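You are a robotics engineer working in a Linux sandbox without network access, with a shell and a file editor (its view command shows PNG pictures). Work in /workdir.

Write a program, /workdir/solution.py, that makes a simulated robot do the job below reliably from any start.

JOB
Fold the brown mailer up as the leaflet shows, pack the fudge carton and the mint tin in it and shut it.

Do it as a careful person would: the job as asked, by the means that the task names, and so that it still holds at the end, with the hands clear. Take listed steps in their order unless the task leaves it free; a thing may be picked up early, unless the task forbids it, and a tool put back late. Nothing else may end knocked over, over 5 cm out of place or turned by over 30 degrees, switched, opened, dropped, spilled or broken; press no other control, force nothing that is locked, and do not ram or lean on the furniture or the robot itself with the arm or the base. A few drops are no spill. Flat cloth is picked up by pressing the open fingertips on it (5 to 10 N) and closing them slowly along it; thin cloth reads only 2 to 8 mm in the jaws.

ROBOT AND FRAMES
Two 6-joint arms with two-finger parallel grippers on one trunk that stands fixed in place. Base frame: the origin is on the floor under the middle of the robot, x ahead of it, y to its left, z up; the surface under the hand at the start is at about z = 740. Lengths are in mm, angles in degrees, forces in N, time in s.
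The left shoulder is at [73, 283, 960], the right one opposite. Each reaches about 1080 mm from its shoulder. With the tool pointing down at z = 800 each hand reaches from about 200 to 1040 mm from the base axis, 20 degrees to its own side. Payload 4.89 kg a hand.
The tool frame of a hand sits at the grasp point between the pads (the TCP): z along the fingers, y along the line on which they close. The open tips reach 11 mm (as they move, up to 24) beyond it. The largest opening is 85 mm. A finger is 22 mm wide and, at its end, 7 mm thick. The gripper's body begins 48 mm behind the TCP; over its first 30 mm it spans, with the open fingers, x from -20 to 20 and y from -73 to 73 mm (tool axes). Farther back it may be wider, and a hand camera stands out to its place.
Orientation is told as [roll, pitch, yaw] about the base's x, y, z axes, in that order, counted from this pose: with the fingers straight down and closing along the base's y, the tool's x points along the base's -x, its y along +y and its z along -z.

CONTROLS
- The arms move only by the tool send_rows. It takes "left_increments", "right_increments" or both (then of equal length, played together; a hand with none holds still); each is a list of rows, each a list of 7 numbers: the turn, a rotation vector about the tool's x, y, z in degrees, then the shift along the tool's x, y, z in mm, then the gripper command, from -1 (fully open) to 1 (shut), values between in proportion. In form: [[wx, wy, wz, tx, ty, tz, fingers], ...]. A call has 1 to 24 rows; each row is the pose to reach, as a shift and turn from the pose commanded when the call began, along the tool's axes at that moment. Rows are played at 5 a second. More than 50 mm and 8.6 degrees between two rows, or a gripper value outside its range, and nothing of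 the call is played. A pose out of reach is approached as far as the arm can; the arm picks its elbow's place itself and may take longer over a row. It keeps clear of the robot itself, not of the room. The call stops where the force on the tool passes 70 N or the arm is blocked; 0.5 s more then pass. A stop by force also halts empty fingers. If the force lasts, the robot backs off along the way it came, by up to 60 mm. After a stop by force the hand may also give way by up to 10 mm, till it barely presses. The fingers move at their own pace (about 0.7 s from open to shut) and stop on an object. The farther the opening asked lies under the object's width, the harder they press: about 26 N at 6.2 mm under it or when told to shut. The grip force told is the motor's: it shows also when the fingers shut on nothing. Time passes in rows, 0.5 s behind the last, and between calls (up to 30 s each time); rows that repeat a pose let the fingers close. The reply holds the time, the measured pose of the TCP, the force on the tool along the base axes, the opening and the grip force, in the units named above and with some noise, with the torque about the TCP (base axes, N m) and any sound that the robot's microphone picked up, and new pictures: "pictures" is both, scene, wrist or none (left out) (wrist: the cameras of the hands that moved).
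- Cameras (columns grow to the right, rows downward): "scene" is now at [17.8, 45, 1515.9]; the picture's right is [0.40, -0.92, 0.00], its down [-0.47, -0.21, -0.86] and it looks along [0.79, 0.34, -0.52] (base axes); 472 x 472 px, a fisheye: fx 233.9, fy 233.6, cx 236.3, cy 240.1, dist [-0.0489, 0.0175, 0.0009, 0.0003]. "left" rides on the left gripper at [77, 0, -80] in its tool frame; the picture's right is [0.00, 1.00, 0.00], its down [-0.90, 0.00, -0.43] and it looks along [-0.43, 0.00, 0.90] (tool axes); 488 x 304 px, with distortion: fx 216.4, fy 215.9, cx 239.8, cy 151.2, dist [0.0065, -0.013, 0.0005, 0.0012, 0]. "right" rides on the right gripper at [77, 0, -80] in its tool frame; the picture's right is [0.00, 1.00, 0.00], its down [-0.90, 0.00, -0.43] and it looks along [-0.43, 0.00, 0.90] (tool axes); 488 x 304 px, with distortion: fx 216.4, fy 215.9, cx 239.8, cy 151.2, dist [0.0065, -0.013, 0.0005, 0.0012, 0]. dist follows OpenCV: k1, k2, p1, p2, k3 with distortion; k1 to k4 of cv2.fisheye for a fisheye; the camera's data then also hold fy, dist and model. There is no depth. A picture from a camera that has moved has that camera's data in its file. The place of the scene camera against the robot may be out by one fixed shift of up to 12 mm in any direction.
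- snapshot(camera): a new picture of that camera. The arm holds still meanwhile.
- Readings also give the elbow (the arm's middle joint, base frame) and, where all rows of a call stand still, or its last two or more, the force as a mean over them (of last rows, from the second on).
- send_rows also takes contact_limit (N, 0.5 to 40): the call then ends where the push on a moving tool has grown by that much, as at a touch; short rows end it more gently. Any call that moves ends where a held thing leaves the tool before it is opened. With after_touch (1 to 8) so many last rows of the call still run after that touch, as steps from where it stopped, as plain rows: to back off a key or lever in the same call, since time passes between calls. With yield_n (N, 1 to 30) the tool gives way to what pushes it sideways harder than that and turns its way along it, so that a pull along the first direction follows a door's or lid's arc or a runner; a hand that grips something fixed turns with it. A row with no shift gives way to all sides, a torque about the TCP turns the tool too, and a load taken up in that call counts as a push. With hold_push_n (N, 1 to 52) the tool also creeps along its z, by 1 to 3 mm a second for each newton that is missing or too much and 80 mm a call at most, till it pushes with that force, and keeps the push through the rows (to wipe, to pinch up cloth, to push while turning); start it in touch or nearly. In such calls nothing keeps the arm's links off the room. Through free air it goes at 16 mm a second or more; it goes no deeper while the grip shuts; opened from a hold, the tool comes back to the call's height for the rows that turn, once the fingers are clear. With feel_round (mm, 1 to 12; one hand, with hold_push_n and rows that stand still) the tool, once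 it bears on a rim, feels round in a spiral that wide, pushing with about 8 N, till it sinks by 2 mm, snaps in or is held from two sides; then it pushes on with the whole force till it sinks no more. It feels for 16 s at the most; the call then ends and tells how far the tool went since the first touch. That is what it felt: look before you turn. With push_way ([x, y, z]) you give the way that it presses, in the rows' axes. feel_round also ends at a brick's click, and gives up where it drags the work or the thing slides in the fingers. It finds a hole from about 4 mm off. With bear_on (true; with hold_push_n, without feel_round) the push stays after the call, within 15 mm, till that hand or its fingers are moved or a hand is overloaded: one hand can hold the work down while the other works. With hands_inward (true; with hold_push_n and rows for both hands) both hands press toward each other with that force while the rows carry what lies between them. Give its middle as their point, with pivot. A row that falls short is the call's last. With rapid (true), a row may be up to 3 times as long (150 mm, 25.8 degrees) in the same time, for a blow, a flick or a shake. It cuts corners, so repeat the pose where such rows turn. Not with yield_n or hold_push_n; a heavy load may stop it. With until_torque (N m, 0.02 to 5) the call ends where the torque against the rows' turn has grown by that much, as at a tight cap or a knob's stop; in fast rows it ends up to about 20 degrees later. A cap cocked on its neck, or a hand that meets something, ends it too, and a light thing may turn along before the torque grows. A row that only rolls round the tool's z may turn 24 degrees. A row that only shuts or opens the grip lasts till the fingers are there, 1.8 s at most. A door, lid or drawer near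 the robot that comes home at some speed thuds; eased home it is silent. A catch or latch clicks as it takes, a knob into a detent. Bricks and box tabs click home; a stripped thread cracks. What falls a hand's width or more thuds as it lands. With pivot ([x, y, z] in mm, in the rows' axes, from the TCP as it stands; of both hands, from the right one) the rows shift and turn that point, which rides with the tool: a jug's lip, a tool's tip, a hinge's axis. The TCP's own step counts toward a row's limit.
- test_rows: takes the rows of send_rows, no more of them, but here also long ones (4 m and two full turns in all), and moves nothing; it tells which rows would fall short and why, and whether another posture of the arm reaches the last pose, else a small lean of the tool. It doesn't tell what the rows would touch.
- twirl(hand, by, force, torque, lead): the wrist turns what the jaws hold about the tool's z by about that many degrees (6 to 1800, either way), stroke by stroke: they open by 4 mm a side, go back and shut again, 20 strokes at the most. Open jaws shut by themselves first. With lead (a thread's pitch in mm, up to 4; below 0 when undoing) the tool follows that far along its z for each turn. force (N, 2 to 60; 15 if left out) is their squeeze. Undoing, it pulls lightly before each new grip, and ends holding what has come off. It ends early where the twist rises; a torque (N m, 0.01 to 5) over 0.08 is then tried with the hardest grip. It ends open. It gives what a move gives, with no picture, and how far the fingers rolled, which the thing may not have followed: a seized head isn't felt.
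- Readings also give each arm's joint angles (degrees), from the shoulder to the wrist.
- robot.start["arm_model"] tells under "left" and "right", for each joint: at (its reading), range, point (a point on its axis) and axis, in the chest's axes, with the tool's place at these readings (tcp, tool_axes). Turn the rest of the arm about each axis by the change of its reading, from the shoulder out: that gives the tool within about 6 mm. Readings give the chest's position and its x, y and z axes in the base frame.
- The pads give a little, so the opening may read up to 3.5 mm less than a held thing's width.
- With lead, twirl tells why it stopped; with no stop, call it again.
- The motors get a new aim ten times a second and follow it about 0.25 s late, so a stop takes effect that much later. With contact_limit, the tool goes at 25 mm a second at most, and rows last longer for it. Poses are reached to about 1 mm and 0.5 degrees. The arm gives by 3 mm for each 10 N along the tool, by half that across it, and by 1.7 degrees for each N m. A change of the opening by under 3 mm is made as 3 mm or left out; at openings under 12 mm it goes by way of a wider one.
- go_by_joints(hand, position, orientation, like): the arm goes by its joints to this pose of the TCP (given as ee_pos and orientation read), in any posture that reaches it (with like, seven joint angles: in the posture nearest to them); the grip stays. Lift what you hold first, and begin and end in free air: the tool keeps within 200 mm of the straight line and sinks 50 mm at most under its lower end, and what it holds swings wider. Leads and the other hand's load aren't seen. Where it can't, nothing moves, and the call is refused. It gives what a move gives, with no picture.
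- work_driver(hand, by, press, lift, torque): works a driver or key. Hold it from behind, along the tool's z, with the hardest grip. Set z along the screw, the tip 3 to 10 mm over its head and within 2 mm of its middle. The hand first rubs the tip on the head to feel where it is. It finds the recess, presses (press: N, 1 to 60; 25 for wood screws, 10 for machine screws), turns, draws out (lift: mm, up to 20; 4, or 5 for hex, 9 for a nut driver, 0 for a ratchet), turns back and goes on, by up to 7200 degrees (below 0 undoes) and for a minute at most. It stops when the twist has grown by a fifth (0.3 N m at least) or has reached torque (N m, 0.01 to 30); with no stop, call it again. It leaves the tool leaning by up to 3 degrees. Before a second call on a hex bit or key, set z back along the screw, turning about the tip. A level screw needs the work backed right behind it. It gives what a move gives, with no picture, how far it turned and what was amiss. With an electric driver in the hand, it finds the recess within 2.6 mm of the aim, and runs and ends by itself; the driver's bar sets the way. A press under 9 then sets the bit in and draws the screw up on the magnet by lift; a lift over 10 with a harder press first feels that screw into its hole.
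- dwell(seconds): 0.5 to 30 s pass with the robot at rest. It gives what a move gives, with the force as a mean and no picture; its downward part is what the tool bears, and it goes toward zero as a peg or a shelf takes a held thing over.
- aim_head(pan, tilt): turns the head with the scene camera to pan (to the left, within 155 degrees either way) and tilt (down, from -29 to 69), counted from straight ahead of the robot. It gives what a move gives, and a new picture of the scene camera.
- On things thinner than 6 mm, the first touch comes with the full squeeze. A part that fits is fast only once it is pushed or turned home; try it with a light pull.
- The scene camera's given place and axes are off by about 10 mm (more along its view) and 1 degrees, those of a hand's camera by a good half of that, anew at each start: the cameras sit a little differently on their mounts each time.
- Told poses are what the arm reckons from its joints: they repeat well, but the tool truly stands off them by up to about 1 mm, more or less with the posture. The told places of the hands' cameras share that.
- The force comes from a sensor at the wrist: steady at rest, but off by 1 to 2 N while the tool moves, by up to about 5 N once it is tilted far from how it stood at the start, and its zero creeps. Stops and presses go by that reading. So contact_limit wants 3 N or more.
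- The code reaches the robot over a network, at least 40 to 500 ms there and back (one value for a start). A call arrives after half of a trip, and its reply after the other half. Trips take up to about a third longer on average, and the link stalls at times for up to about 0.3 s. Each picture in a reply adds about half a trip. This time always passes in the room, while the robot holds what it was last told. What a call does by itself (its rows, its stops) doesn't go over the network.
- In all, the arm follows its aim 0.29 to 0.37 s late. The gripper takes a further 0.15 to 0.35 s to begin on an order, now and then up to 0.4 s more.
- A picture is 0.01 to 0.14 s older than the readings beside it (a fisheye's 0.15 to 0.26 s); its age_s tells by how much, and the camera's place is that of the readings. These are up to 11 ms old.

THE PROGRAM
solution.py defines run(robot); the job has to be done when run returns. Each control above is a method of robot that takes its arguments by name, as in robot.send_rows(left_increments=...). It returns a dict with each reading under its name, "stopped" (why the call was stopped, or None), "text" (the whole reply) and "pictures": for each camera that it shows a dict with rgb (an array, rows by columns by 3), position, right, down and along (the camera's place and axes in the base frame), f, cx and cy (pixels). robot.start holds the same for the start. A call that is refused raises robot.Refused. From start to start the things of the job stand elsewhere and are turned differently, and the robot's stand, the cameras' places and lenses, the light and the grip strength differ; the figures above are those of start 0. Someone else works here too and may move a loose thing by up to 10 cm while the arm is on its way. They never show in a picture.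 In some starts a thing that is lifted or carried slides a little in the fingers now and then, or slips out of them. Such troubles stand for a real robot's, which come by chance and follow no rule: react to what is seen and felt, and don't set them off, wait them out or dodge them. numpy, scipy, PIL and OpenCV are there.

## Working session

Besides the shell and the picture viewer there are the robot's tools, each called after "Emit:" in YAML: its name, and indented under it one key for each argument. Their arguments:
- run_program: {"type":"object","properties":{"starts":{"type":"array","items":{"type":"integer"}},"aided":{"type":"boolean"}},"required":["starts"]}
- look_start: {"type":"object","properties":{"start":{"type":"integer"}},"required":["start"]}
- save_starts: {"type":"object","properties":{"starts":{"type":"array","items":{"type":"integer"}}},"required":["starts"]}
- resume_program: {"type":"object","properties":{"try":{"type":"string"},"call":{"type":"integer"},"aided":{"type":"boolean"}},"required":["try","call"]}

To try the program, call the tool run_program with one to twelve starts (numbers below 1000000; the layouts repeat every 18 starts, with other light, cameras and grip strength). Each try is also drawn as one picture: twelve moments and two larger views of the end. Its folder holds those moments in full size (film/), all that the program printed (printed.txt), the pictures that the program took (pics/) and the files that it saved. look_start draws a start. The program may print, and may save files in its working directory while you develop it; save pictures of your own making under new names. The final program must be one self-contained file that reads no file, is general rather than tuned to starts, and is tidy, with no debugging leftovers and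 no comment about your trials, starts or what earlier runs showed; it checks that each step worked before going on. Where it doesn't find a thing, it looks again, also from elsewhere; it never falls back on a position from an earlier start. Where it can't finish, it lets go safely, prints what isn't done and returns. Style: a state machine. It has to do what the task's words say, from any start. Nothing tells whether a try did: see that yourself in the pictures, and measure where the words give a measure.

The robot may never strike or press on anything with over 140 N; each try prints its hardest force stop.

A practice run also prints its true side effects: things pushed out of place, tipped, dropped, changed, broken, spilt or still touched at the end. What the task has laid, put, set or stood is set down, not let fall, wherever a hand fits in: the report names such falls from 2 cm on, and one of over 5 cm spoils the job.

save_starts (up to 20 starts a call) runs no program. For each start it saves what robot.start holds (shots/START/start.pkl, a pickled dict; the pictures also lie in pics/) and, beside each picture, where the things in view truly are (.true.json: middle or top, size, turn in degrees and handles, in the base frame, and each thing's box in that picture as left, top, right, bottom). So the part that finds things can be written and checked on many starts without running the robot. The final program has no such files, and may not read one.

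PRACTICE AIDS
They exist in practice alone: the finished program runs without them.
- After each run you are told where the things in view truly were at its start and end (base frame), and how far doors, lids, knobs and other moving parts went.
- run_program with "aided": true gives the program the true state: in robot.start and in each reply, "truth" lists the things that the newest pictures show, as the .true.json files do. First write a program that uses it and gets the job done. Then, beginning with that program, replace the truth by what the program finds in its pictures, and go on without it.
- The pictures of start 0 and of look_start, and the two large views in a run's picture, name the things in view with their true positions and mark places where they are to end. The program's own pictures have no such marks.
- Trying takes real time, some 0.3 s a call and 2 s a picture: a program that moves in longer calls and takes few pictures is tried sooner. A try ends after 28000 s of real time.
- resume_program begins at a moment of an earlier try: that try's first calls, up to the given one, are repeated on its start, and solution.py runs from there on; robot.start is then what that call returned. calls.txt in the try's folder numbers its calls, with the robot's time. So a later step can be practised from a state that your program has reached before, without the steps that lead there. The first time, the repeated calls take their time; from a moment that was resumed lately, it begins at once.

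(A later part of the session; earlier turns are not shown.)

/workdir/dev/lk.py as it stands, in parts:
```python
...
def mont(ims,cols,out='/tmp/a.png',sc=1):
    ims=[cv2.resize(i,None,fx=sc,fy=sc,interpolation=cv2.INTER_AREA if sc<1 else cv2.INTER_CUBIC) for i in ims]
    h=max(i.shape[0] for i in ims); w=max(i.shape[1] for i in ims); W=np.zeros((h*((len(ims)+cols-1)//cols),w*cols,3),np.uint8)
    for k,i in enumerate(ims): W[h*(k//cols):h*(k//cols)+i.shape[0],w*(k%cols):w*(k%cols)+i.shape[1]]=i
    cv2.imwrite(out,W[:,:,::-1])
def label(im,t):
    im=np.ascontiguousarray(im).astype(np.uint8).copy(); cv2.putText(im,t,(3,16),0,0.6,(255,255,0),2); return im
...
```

Emit:
run_program:
  starts: [100,101,102,103,104,105]

```text
start 100: the program ran to its end; ended at 846 s after 339 calls; force stops 0; side effects: none; picture: runs/056_start100/film.png
truly, at the start (base frame, mm): brown mailer middle [600.0, -55.0, 741.0], turned -126.0 degrees; fudge carton middle [848.0, 172.0, 749.0], turned -10.0 degrees; brown mailer inside top [603.0, -57.0, 743.0], turned -126.0 degrees; mint tin middle [743.0, -298.0, 749.0], turned 178.0 degrees; brown mailer left inner wall middle [708.0, 93.0, 741.0], turned to 0.0 degrees (shut 90.0, open 0.0); brown mailer left wall top middle [689.0, 67.0, 741.0], turned to 0.0 degrees (shut 90.0, open 0.0); brown mailer left front ear middle [598.0, 81.0, 741.0], turned to -0.0 degrees (shut 90.0, open 0.0); brown mailer left outer wall middle [670.0, 40.0, 741.0], turned to -0.0 degrees (shut 90.0, open 0.0); brown mailer right back ear middle [602.0, -191.0, 741.0], turned to 0.0 degrees (shut 90.0, open 0.0); brown mailer right inner wall middle [492.0, -203.0, 741.0], turned to 0.0 degrees (shut 90.0, open 0.0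); brown mailer right lid wing middle [676.0, -232.0, 741.0], turned to 0.0 degrees (shut 90.0, open 0.0); brown mailer right wall top middle [511.0, -177.0, 741.0], turned to 0.0 degrees (shut 90.0, open 0.0); brown mailer left back ear middle [731.0, -16.0, 741.0], turned to 0.0 degrees (shut 90.0, open 0.0); brown mailer right outer wall middle [531.0, -150.0, 741.0], turned to -0.0 degrees (shut 90.0, open 0.0); brown mailer front wall middle [533.0, -6.0, 741.0], turned to 0.0 degrees (shut 90.0, open 0.0); brown mailer back wall middle [668.0, -104.0, 741.0], turned to -0.0 degrees (shut 90.0, open 0.0)
truly, at the end (base frame, mm): brown mailer middle [619.0, 0.0, 741.0], turned -90.0 degrees; fudge carton middle [651.0, 1.0, 752.0], turned -90.0 degrees; brown mailer inside top [623.0, 0.0, 743.0], turned -90.0 degrees; mint tin middle [604.0, 1.0, 752.0], turned 90.0 degrees
truly, parts that move: brown mailer left inner wall turns from 90 (shut) to 0 (open) degrees: 0 at the start, 0 to 102.5 on the way, 88.9 at the end; brown mailer left wall top turns from 90 (shut) to 0 (open) degrees: 0 at the start, 0 to 92.6 on the way, 90.4 at the end; brown mailer left front ear turns from 90 (shut) to 0 (open) degrees: -0 at the start, -0 to 158.7 on the way, 89.5 at the end; brown mailer left outer wall turns from 90 (shut) to 0 (open) degrees: -0 at the start, -0 to 90.5 on the way, 89.5 at the end; brown mailer right back ear turns from 90 (shut) to 0 (open) degrees: 0 at the start, -16.3 to 164.5 on the way, 89.5 at the end; brown mailer right inner wall turns from 90 (shut) to 0 (open) degrees: 0 at the start, 0 to 119.4 on the way, 91.4 at the end; brown mailer right lid wing turns from 90 (shut) to 0 (open) degrees: 0 at the start, 0 to 162 on the way, 94.3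 at the end; brown mailer right wall top turns from 90 (shut) to 0 (open) degrees: 0 at the start, 0 to 90.7 on the way, 87.9 at the end

start 101: the program ran to its end; ended at 855 s after 319 calls; force stops 0; side effects: none; picture: runs/056_start101/film.png
truly, at the start (base frame, mm): brown mailer middle [760.0, -45.0, 741.0], turned 19.0 degrees; fudge carton middle [846.0, 247.0, 749.0], turned -148.0 degrees; brown mailer inside top [759.0, -41.0, 743.0], turned 19.0 degrees; mint tin middle [699.0, -325.0, 749.0], turned 166.0 degrees; brown mailer left front ear middle [684.0, -157.0, 741.0], turned to -0.0 degrees (shut 90.0, open 0.0); brown mailer tuck flap middle [682.0, 186.0, 741.0], turned to -0.0 degrees (shut 90.0, open 0.0); brown mailer left lid wing middle [614.0, 81.0, 741.0], turned to 0.0 degrees (shut 90.0, open 0.0); brown mailer lid middle [707.0, 112.0, 741.0], turned to -0.0 degrees (shut 90.0, open 0.0); brown mailer front wall middle [787.0, -123.0, 741.0], turned to 0.0 degrees (shut 90.0, open 0.0); brown mailer left back ear middle [631.0, -2.0, 741.0], turned to 0.0 degrees (shut 90.0, open 0.0); brown mailer left wall top middle [618.0, -93.0, 741.0], turned to -0.0 degrees (shut 90.0, open 0.0); brown mailer left inner wall middle [587.0, -104.0, 741.0], turned to 0.0 degrees (shut 90.0, open 0.0); brown mailer left outer wall middle [649.0, -83.0, 741.0], turned to -0.0 degrees (shut 90.0, open 0.0); brown mailer back wall middle [734.0, 35.0, 741.0], turned to -0.0 degrees (shut 90.0, open 0.0); brown mailer right lid wing middle [800.0, 144.0, 741.0], turned to 0.0 degrees (shut 90.0, open 0.0); brown mailer right front ear middle [890.0, -87.0, 741.0], turned to -0.0 degrees (shut 90.0, open 0.0)
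truly, at the end (base frame, mm): brown mailer middle [660.0, -1.0, 741.0], turned -90.0 degrees; brown mailer inside top [664.0, -1.0, 743.0], turned -90.0 degrees; mint tin middle [641.0, 0.0, 752.0], turned 90.0 degrees
truly, parts that move: brown mailer left front ear turns from 90 (shut) to 0 (open) degrees: -0 at the start, -0 to 157 on the way, 89.5 at the end; brown mailer tuck flap turns from 90 (shut) to 0 (open) degrees: -0 at the start, -0.8 to 110.2 on the way, 88.2 at the end; brown mailer left lid wing turns from 90 (shut) to 0 (open) degrees: 0 at the start, -0.1 to 159.1 on the way, 92.4 at the end; brown mailer lid turns from 90 (shut) to 0 (open) degrees: -0 at the start, -18.5 to 91.3 on the way, 91.3 at the end; brown mailer front wall turns from 90 (shut) to 0 (open) degrees: 0 at the start, 0 to 124.1 on the way, 89.2 at the end; brown mailer left back ear turns from 90 (shut) to 0 (open) degrees: 0 at the start, -14.8 to 162.7 on the way, 89.5 at the end; brown mailer left wall top turns from 90 (shut) to 0 (open) degrees: -0 at the start, -0 to 90 on the way, 86.8 at the end; brown mailer left inner wall turns from 90 (shut) to 0 (open) degrees: 0 at the start, 0 to 121.7 on the way, 92.5 at the end

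start 102: the program ran to its end; ended at 811 s after 330 calls; force stops 0; side effects: none; picture: runs/056_start102/film.png
truly, at the start (base frame, mm): brown mailer middle [624.0, -95.0, 741.0], turned -152.0 degrees; fudge carton middle [691.0, 251.0, 749.0], turned -163.0 degrees; brown mailer inside top [626.0, -98.0, 743.0], turned -152.0 degrees; mint tin middle [786.0, -386.0, 749.0], turned -117.0 degrees; brown mailer left front ear middle [681.0, 29.0, 741.0], turned to -0.0 degrees (shut 90.0, open 0.0); brown mailer front wall middle [585.0, -21.0, 741.0], turned to 0.0 degrees (shut 90.0, open 0.0); brown mailer left outer wall middle [728.0, -39.0, 741.0], turned to -0.0 degrees (shut 90.0, open 0.0); brown mailer left wall top middle [757.0, -24.0, 741.0], turned to 0.0 degrees (shut 90.0, open 0.0); brown mailer left inner wall middle [786.0, -9.0, 741.0], turned to 0.0 degrees (shut 90.0, open 0.0); brown mailer right front ear middle [490.0, -73.0, 741.0], turned to -0.0 degrees (shut 90.0, open 0.0); brown mailer left back ear middle [759.0, -116.0, 741.0], turned to 0.0 degrees (shut 90.0, open 0.0); brown mailer back wall middle [663.0, -169.0, 741.0], turned to -0.0 degrees (shut 90.0, open 0.0); brown mailer right outer wall middle [520.0, -150.0, 741.0], turned to -0.0 degrees (shut 90.0, open 0.0); brown mailer right wall top middle [491.0, -166.0, 741.0], turned to -0.0 degrees (shut 90.0, open 0.0); brown mailer right back ear middle [567.0, -218.0, 741.0], turned to 0.0 degrees (shut 90.0, open 0.0); brown mailer right inner wall middle [462.0, -181.0, 741.0], turned to -0.0 degrees (shut 90.0, open 0.0)
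truly, at the end (base frame, mm): brown mailer middle [623.0, 1.0, 741.0], turned -89.0 degrees; fudge carton middle [654.0, 3.0, 752.0], turned 90.0 degrees; brown mailer inside top [627.0, 1.0, 743.0], turned -89.0 degrees; mint tin middle [605.0, 0.0, 752.0], turned 88.0 degrees
truly, parts that move: brown mailer left front ear turns from 90 (shut) to 0 (open) degrees: -0 at the start, -0 to 156.1 on the way, 89.5 at the end; brown mailer front wall turns from 90 (shut) to 0 (open) degrees: 0 at the start, 0 to 124.3 on the way, 89.2 at the end; brown mailer left outer wall turns from 90 (shut) to 0 (open) degrees: -0 at the start, -0 to 90.5 on the way, 89.5 at the end; brown mailer left wall top turns from 90 (shut) to 0 (open) degrees: 0 at the start, 0 to 97.1 on the way, 87.2 at the end; brown mailer left inner wall turns from 90 (shut) to 0 (open) degrees: 0 at the start, 0 to 107.9 on the way, 92.1 at the end; brown mailer right front ear turns from 90 (shut) to 0 (open) degrees: -0 at the start, -0 to 157.1 on the way, 89.5 at the end; brown mailer left back ear turns from 90 (shut) to 0 (open) degrees: 0 at the start, -16.3 to 167.2 on the way, 89.5 at the end; brown mailer back wall turns from 90 (shut) to 0 (open) degrees: -0 at the start, -0 to 143.6 on the way, 91.2 at the end

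start 103: the program ran to its end; ended at 810 s after 327 calls; force stops 0; side effects: none; picture: runs/056_start103/film.png
truly, at the start (base frame, mm): brown mailer middle [600.0, 56.0, 741.0], turned -139.0 degrees; fudge carton middle [770.0, 398.0, 749.0], turned -145.0 degrees; brown mailer inside top [603.0, 53.0, 743.0], turned -139.0 degrees; mint tin middle [665.0, -248.0, 749.0], turned -146.0 degrees; brown mailer left front ear middle [628.0, 189.0, 741.0], turned to -0.0 degrees (shut 90.0, open 0.0); brown mailer front wall middle [546.0, 119.0, 741.0], turned to 0.0 degrees (shut 90.0, open 0.0); brown mailer right back ear middle [572.0, -77.0, 741.0], turned to 0.0 degrees (shut 90.0, open 0.0); brown mailer right lid wing middle [635.0, -134.0, 741.0], turned to 0.0 degrees (shut 90.0, open 0.0); brown mailer right inner wall middle [462.0, -64.0, 741.0], turned to 0.0 degrees (shut 90.0, open 0.0); brown mailer right wall top middle [486.0, -43.0, 741.0], turned to 0.0 degrees (shut 90.0, open 0.0); brown mailer right outer wall middle [511.0, -21.0, 741.0], turned to -0.0 degrees (shut 90.0, open 0.0); brown mailer left outer wall middle [689.0, 134.0, 741.0], turned to -0.0 degrees (shut 90.0, open 0.0); brown mailer left wall top middle [714.0, 155.0, 741.0], turned to 0.0 degrees (shut 90.0, open 0.0); brown mailer right front ear middle [464.0, 47.0, 741.0], turned to -0.0 degrees (shut 90.0, open 0.0); brown mailer left inner wall middle [738.0, 176.0, 741.0], turned to 0.0 degrees (shut 90.0, open 0.0); brown mailer back wall middle [655.0, -7.0, 741.0], turned to -0.0 degrees (shut 90.0, open 0.0)
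truly, at the end (base frame, mm): brown mailer middle [619.0, 0.0, 741.0], turned -90.0 degrees; fudge carton middle [651.0, 1.0, 752.0], turned 90.0 degrees; brown mailer inside top [623.0, 0.0, 743.0], turned -90.0 degrees; mint tin middle [602.0, 0.0, 752.0], turned 90.0 degrees
truly, parts that move: brown mailer left front ear turns from 90 (shut) to 0 (open) degrees: -0 at the start, -0 to 159.8 on the way, 89.5 at the end; brown mailer front wall turns from 90 (shut) to 0 (open) degrees: 0 at the start, 0 to 123.7 on the way, 89.2 at the end; brown mailer right back ear turns from 90 (shut) to 0 (open) degrees: 0 at the start, -13.9 to 162.9 on the way, 89.5 at the end; brown mailer right lid wing turns from 90 (shut) to 0 (open) degrees: 0 at the start, 0 to 161.9 on the way, 94.1 at the end; brown mailer right inner wall turns from 90 (shut) to 0 (open) degrees: 0 at the start, 0 to 117.8 on the way, 91.5 at the end; brown mailer right wall top turns from 90 (shut) to 0 (open) degrees: 0 at the start, 0 to 90.6 on the way, 87.8 at the end; brown mailer right outer wall turns from 90 (shut) to 0 (open) degrees: -0 at the start, -0 to 90.5 on the way, 89.5 at the end; brown mailer left outer wall turns from 90 (shut) to 0 (open) degrees: -0 at the start, -0 to 90.6 on the way, 89.5 at the end

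start 104: the program ran to its end; ended at 821 s after 342 calls; force stops 0; side effects: none; picture: runs/056_start104/film.png
truly, at the start (base frame, mm): brown mailer middle [713.0, 16.0, 741.0], turned -56.0 degrees; fudge carton middle [850.0, 259.0, 749.0], turned 60.0 degrees; brown mailer inside top [716.0, 18.0, 743.0], turned -56.0 degrees; mint tin middle [770.0, -246.0, 749.0], turned -94.0 degrees; brown mailer right front ear middle [706.0, -120.0, 741.0], turned to -0.0 degrees (shut 90.0, open 0.0); brown mailer right inner wall middle [816.0, -135.0, 741.0], turned to 0.0 degrees (shut 90.0, open 0.0); brown mailer right wall top middle [798.0, -109.0, 741.0], turned to 0.0 degrees (shut 90.0, open 0.0); brown mailer right outer wall middle [780.0, -81.0, 741.0], turned to -0.0 degrees (shut 90.0, open 0.0); brown mailer left lid wing middle [795.0, 191.0, 741.0], turned to 0.0 degrees (shut 90.0, open 0.0); brown mailer left inner wall middle [610.0, 167.0, 741.0], turned to 0.0 degrees (shut 90.0, open 0.0); brown mailer left back ear middle [720.0, 152.0, 741.0], turned to 0.0 degrees (shut 90.0, open 0.0); brown mailer left wall top middle [628.0, 141.0, 741.0], turned to 0.0 degrees (shut 90.0, open 0.0); brown mailer left outer wall middle [647.0, 114.0, 741.0], turned to -0.0 degrees (shut 90.0, open 0.0); brown mailer front wall middle [644.0, -31.0, 741.0], turned to 0.0 degrees (shut 90.0, open 0.0); brown mailer right back ear middle [842.0, -27.0, 741.0], turned to 0.0 degrees (shut 90.0, open 0.0); brown mailer lid middle [850.0, 109.0, 741.0], turned to -0.0 degrees (shut 90.0, open 0.0)
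truly, at the end (base frame, mm): brown mailer middle [625.0, -1.0, 741.0], turned -89.0 degrees; brown mailer inside top [629.0, -1.0, 743.0], turned -89.0 degrees; mint tin middle [609.0, -1.0, 752.0], turned 90.0 degrees
truly, parts that move: brown mailer right front ear turns from 90 (shut) to 0 (open) degrees: -0 at the start, -0 to 155.8 on the way, 89.5 at the end; brown mailer right inner wall turns from 90 (shut) to 0 (open) degrees: 0 at the start, 0 to 105.1 on the way, 87.8 at the end; brown mailer right wall top turns from 90 (shut) to 0 (open) degrees: 0 at the start, 0 to 96 on the way, 91.5 at the end; brown mailer right outer wall turns from 90 (shut) to 0 (open) degrees: -0 at the start, -0 to 90.5 on the way, 89.5 at the end; brown mailer left lid wing turns from 90 (shut) to 0 (open) degrees: 0 at the start, 0 to 162.9 on the way, 95 at the end; brown mailer left inner wall turns from 90 (shut) to 0 (open) degrees: 0 at the start, 0 to 119.3 on the way, 91.5 at the end; brown mailer left back ear turns from 90 (shut) to 0 (open) degrees: 0 at the start, -14.8 to 163 on the way, 89.5 at the end; brown mailer left wall top turns from 90 (shut) to 0 (open) degrees: 0 at the start, 0 to 90.7 on the way, 87.8 at the end

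start 105: the program ran to its end; ended at 968 s after 349 calls; force stops 0; side effects: none; picture: runs/056_start105/film.png
truly, at the start (base frame, mm): brown mailer middle [879.0, 77.0, 741.0], turned 45.0 degrees; fudge carton middle [953.0, 312.0, 749.0], turned 136.0 degrees; brown mailer inside top [876.0, 80.0, 743.0], turned 45.0 degrees; mint tin middle [807.0, -152.0, 749.0], turned -21.0 degrees; brown mailer left inner wall middle [748.0, -51.0, 741.0], turned to 0.0 degrees (shut 90.0, open 0.0); brown mailer tuck flap middle [708.0, 251.0, 741.0], turned to -0.0 degrees (shut 90.0, open 0.0); brown mailer left wall top middle [771.0, -28.0, 741.0], turned to 0.0 degrees (shut 90.0, open 0.0); brown mailer right lid wing middle [832.0, 265.0, 741.0], turned to 0.0 degrees (shut 90.0, open 0.0); brown mailer left front ear middle [859.0, -57.0, 741.0], turned to -0.0 degrees (shut 90.0, open 0.0); brown mailer left outer wall middle [795.0, -5.0, 741.0], turned to -0.0 degrees (shut 90.0, open 0.0); brown mailer lid middle [763.0, 195.0, 741.0], turned to -0.0 degrees (shut 90.0, open 0.0); brown mailer left back ear middle [744.0, 60.0, 741.0], turned to 0.0 degrees (shut 90.0, open 0.0); brown mailer left lid wing middle [692.0, 126.0, 741.0], turned to 0.0 degrees (shut 90.0, open 0.0)
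truly, at the end (base frame, mm): brown mailer middle [721.0, 0.0, 741.0], turned -90.0 degrees; brown mailer inside top [725.0, 0.0, 743.0], turned -90.0 degrees; mint tin middle [704.0, -1.0, 752.0], turned -89.0 degrees
truly, parts that move: brown mailer left inner wall turns from 90 (shut) to 0 (open) degrees: 0 at the start, 0 to 120.1 on the way, 93.1 at the end; brown mailer tuck flap turns from 90 (shut) to 0 (open) degrees: -0 at the start, -0.9 to 109.1 on the way, 88.2 at the end; brown mailer left wall top turns from 90 (shut) to 0 (open) degrees: 0 at the start, 0 to 89.2 on the way, 86.2 at the end; brown mailer right lid wing turns from 90 (shut) to 0 (open) degrees: 0 at the start, -0.5 to 161.7 on the way, 92.1 at the end; brown mailer left front ear turns from 90 (shut) to 0 (open) degrees: -0 at the start, -0 to 157.6 on the way, 89.5 at the end; brown mailer left outer wall turns from 90 (shut) to 0 (open) degrees: -0 at the start, -0 to 90.6 on the way, 89.5 at the end; brown mailer lid turns from 90 (shut) to 0 (open) degrees: -0 at the start, -18.5 to 91.3 on the way, 91.3 at the end; brown mailer left back ear turns from 90 (shut) to 0 (open) degrees: 0 at the start, -15.4 to 164.4 on the way, 89.5 at the end
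```

```bash
cd /workdir/runs; wc -c 056_*/printed.txt; ls 056_start100 056_start100/film; ls 056_start100/pics | tail -12; python3 -c "
from PIL import Image; import glob
for f in sorted(glob.glob('056_start100/film/*')): print(f,Image.open(f).size)"
```

```text
0 056_start100/printed.txt
0 056_start101/printed.txt
0 056_start102/printed.txt
0 056_start103/printed.txt
0 056_start104/printed.txt
0 056_start105/printed.txt
0 total
056_start100:
calls.txt
film
film.png
pics
printed.txt
solution.py

056_start100/film:
00_0s.png
01_38s.png
02_63s.png
03_99s.png
04_142s.png
05_187s.png
06_270s.png
07_342s.png
08_487s.png
09_674s.png
10_751s.png
11_846s.png
338_left.json
338_left.png
343_right.json
343_right.png
363_right.json
363_right.png
376_left.json
376_left.png
377_right.json
377_right.png
389_right.json
389_right.png
056_start100/film/00_0s.png (640, 400)
056_start100/film/01_38s.png (640, 400)
056_start100/film/02_63s.png (640, 400)
056_start100/film/03_99s.png (640, 400)
056_start100/film/04_142s.png (640, 400)
056_start100/film/05_187s.png (640, 400)
056_start100/film/06_270s.png (640, 400)
056_start100/film/07_342s.png (640, 400)
056_start100/film/08_487s.png (640, 400)
056_start100/film/09_674s.png (640, 400)
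056_start100/film/10_751s.png (640, 400)
056_start100/film/11_846s.png (640, 400)
```

View /workdir/runs/056_start105/film.png

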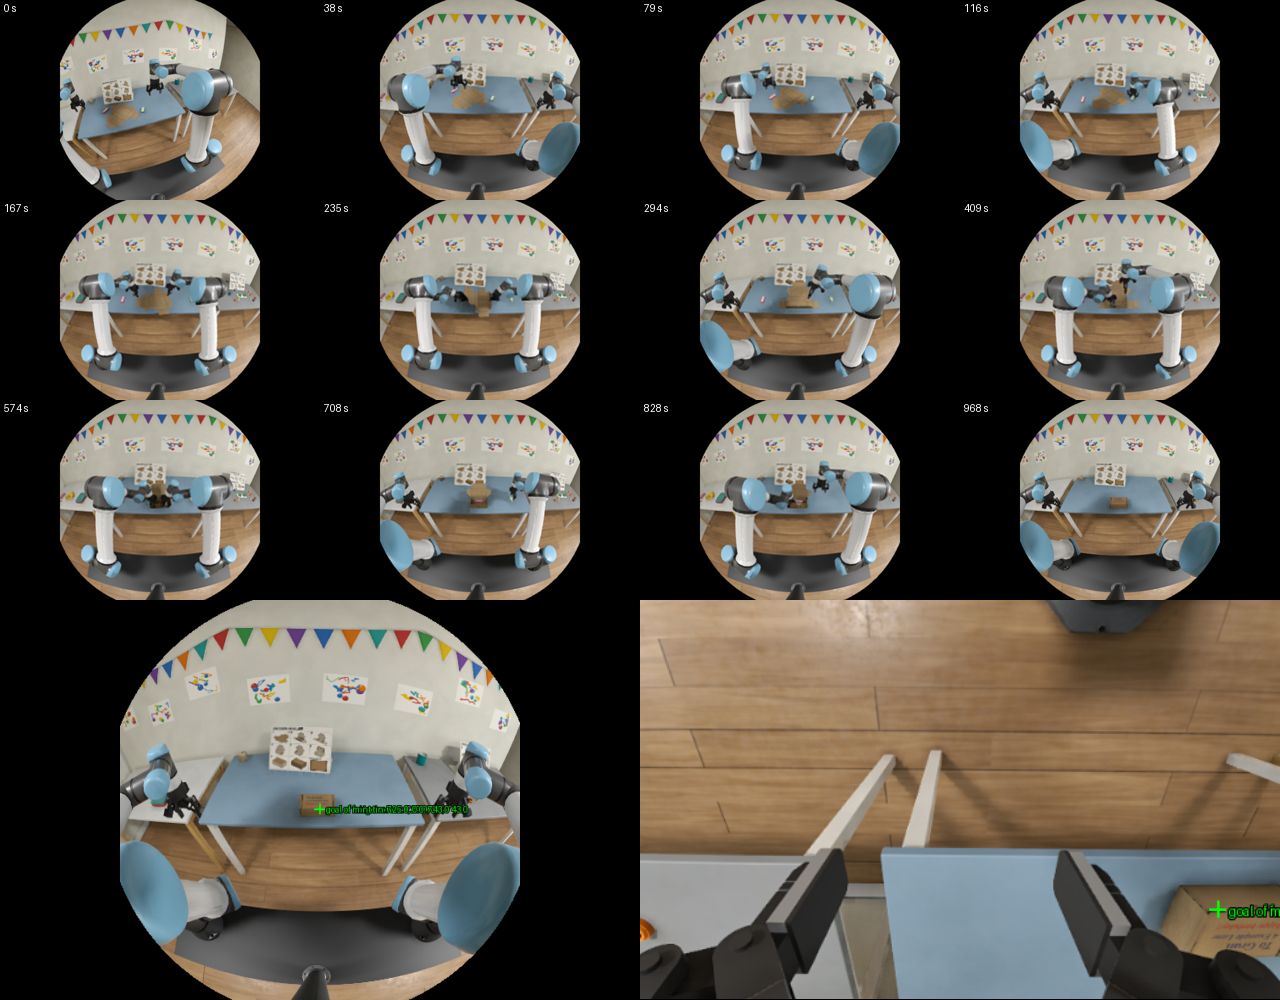

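```bash
cd /workdir/dev; cat > fin.py <<'E'
from lk import *; import sys,os
ims=[]
for run in sorted(glob.glob('/workdir/runs/'+sys.argv[1]+'_*')):
    P=sorted(glob.glob(run+'/pics/*_left.png')+glob.glob(run+'/pics/*_right.png'),key=lambda f:int(os.path.basename(f).split('_')[0]))
    rd=lambda f:cv2.imread(f)[:,::-1][::-1,:,::-1]
    t=run.split('start')[1]
    ims+=[label(rd(P[-7]),t),label(rd(P[-2]),t),label(rd(P[-1]),t+' '+open(run+'/printed.txt').read()[:30])]
mont(ims,6,sc=.62)
E
python3 fin.py 056
```

```text
(no output)
```

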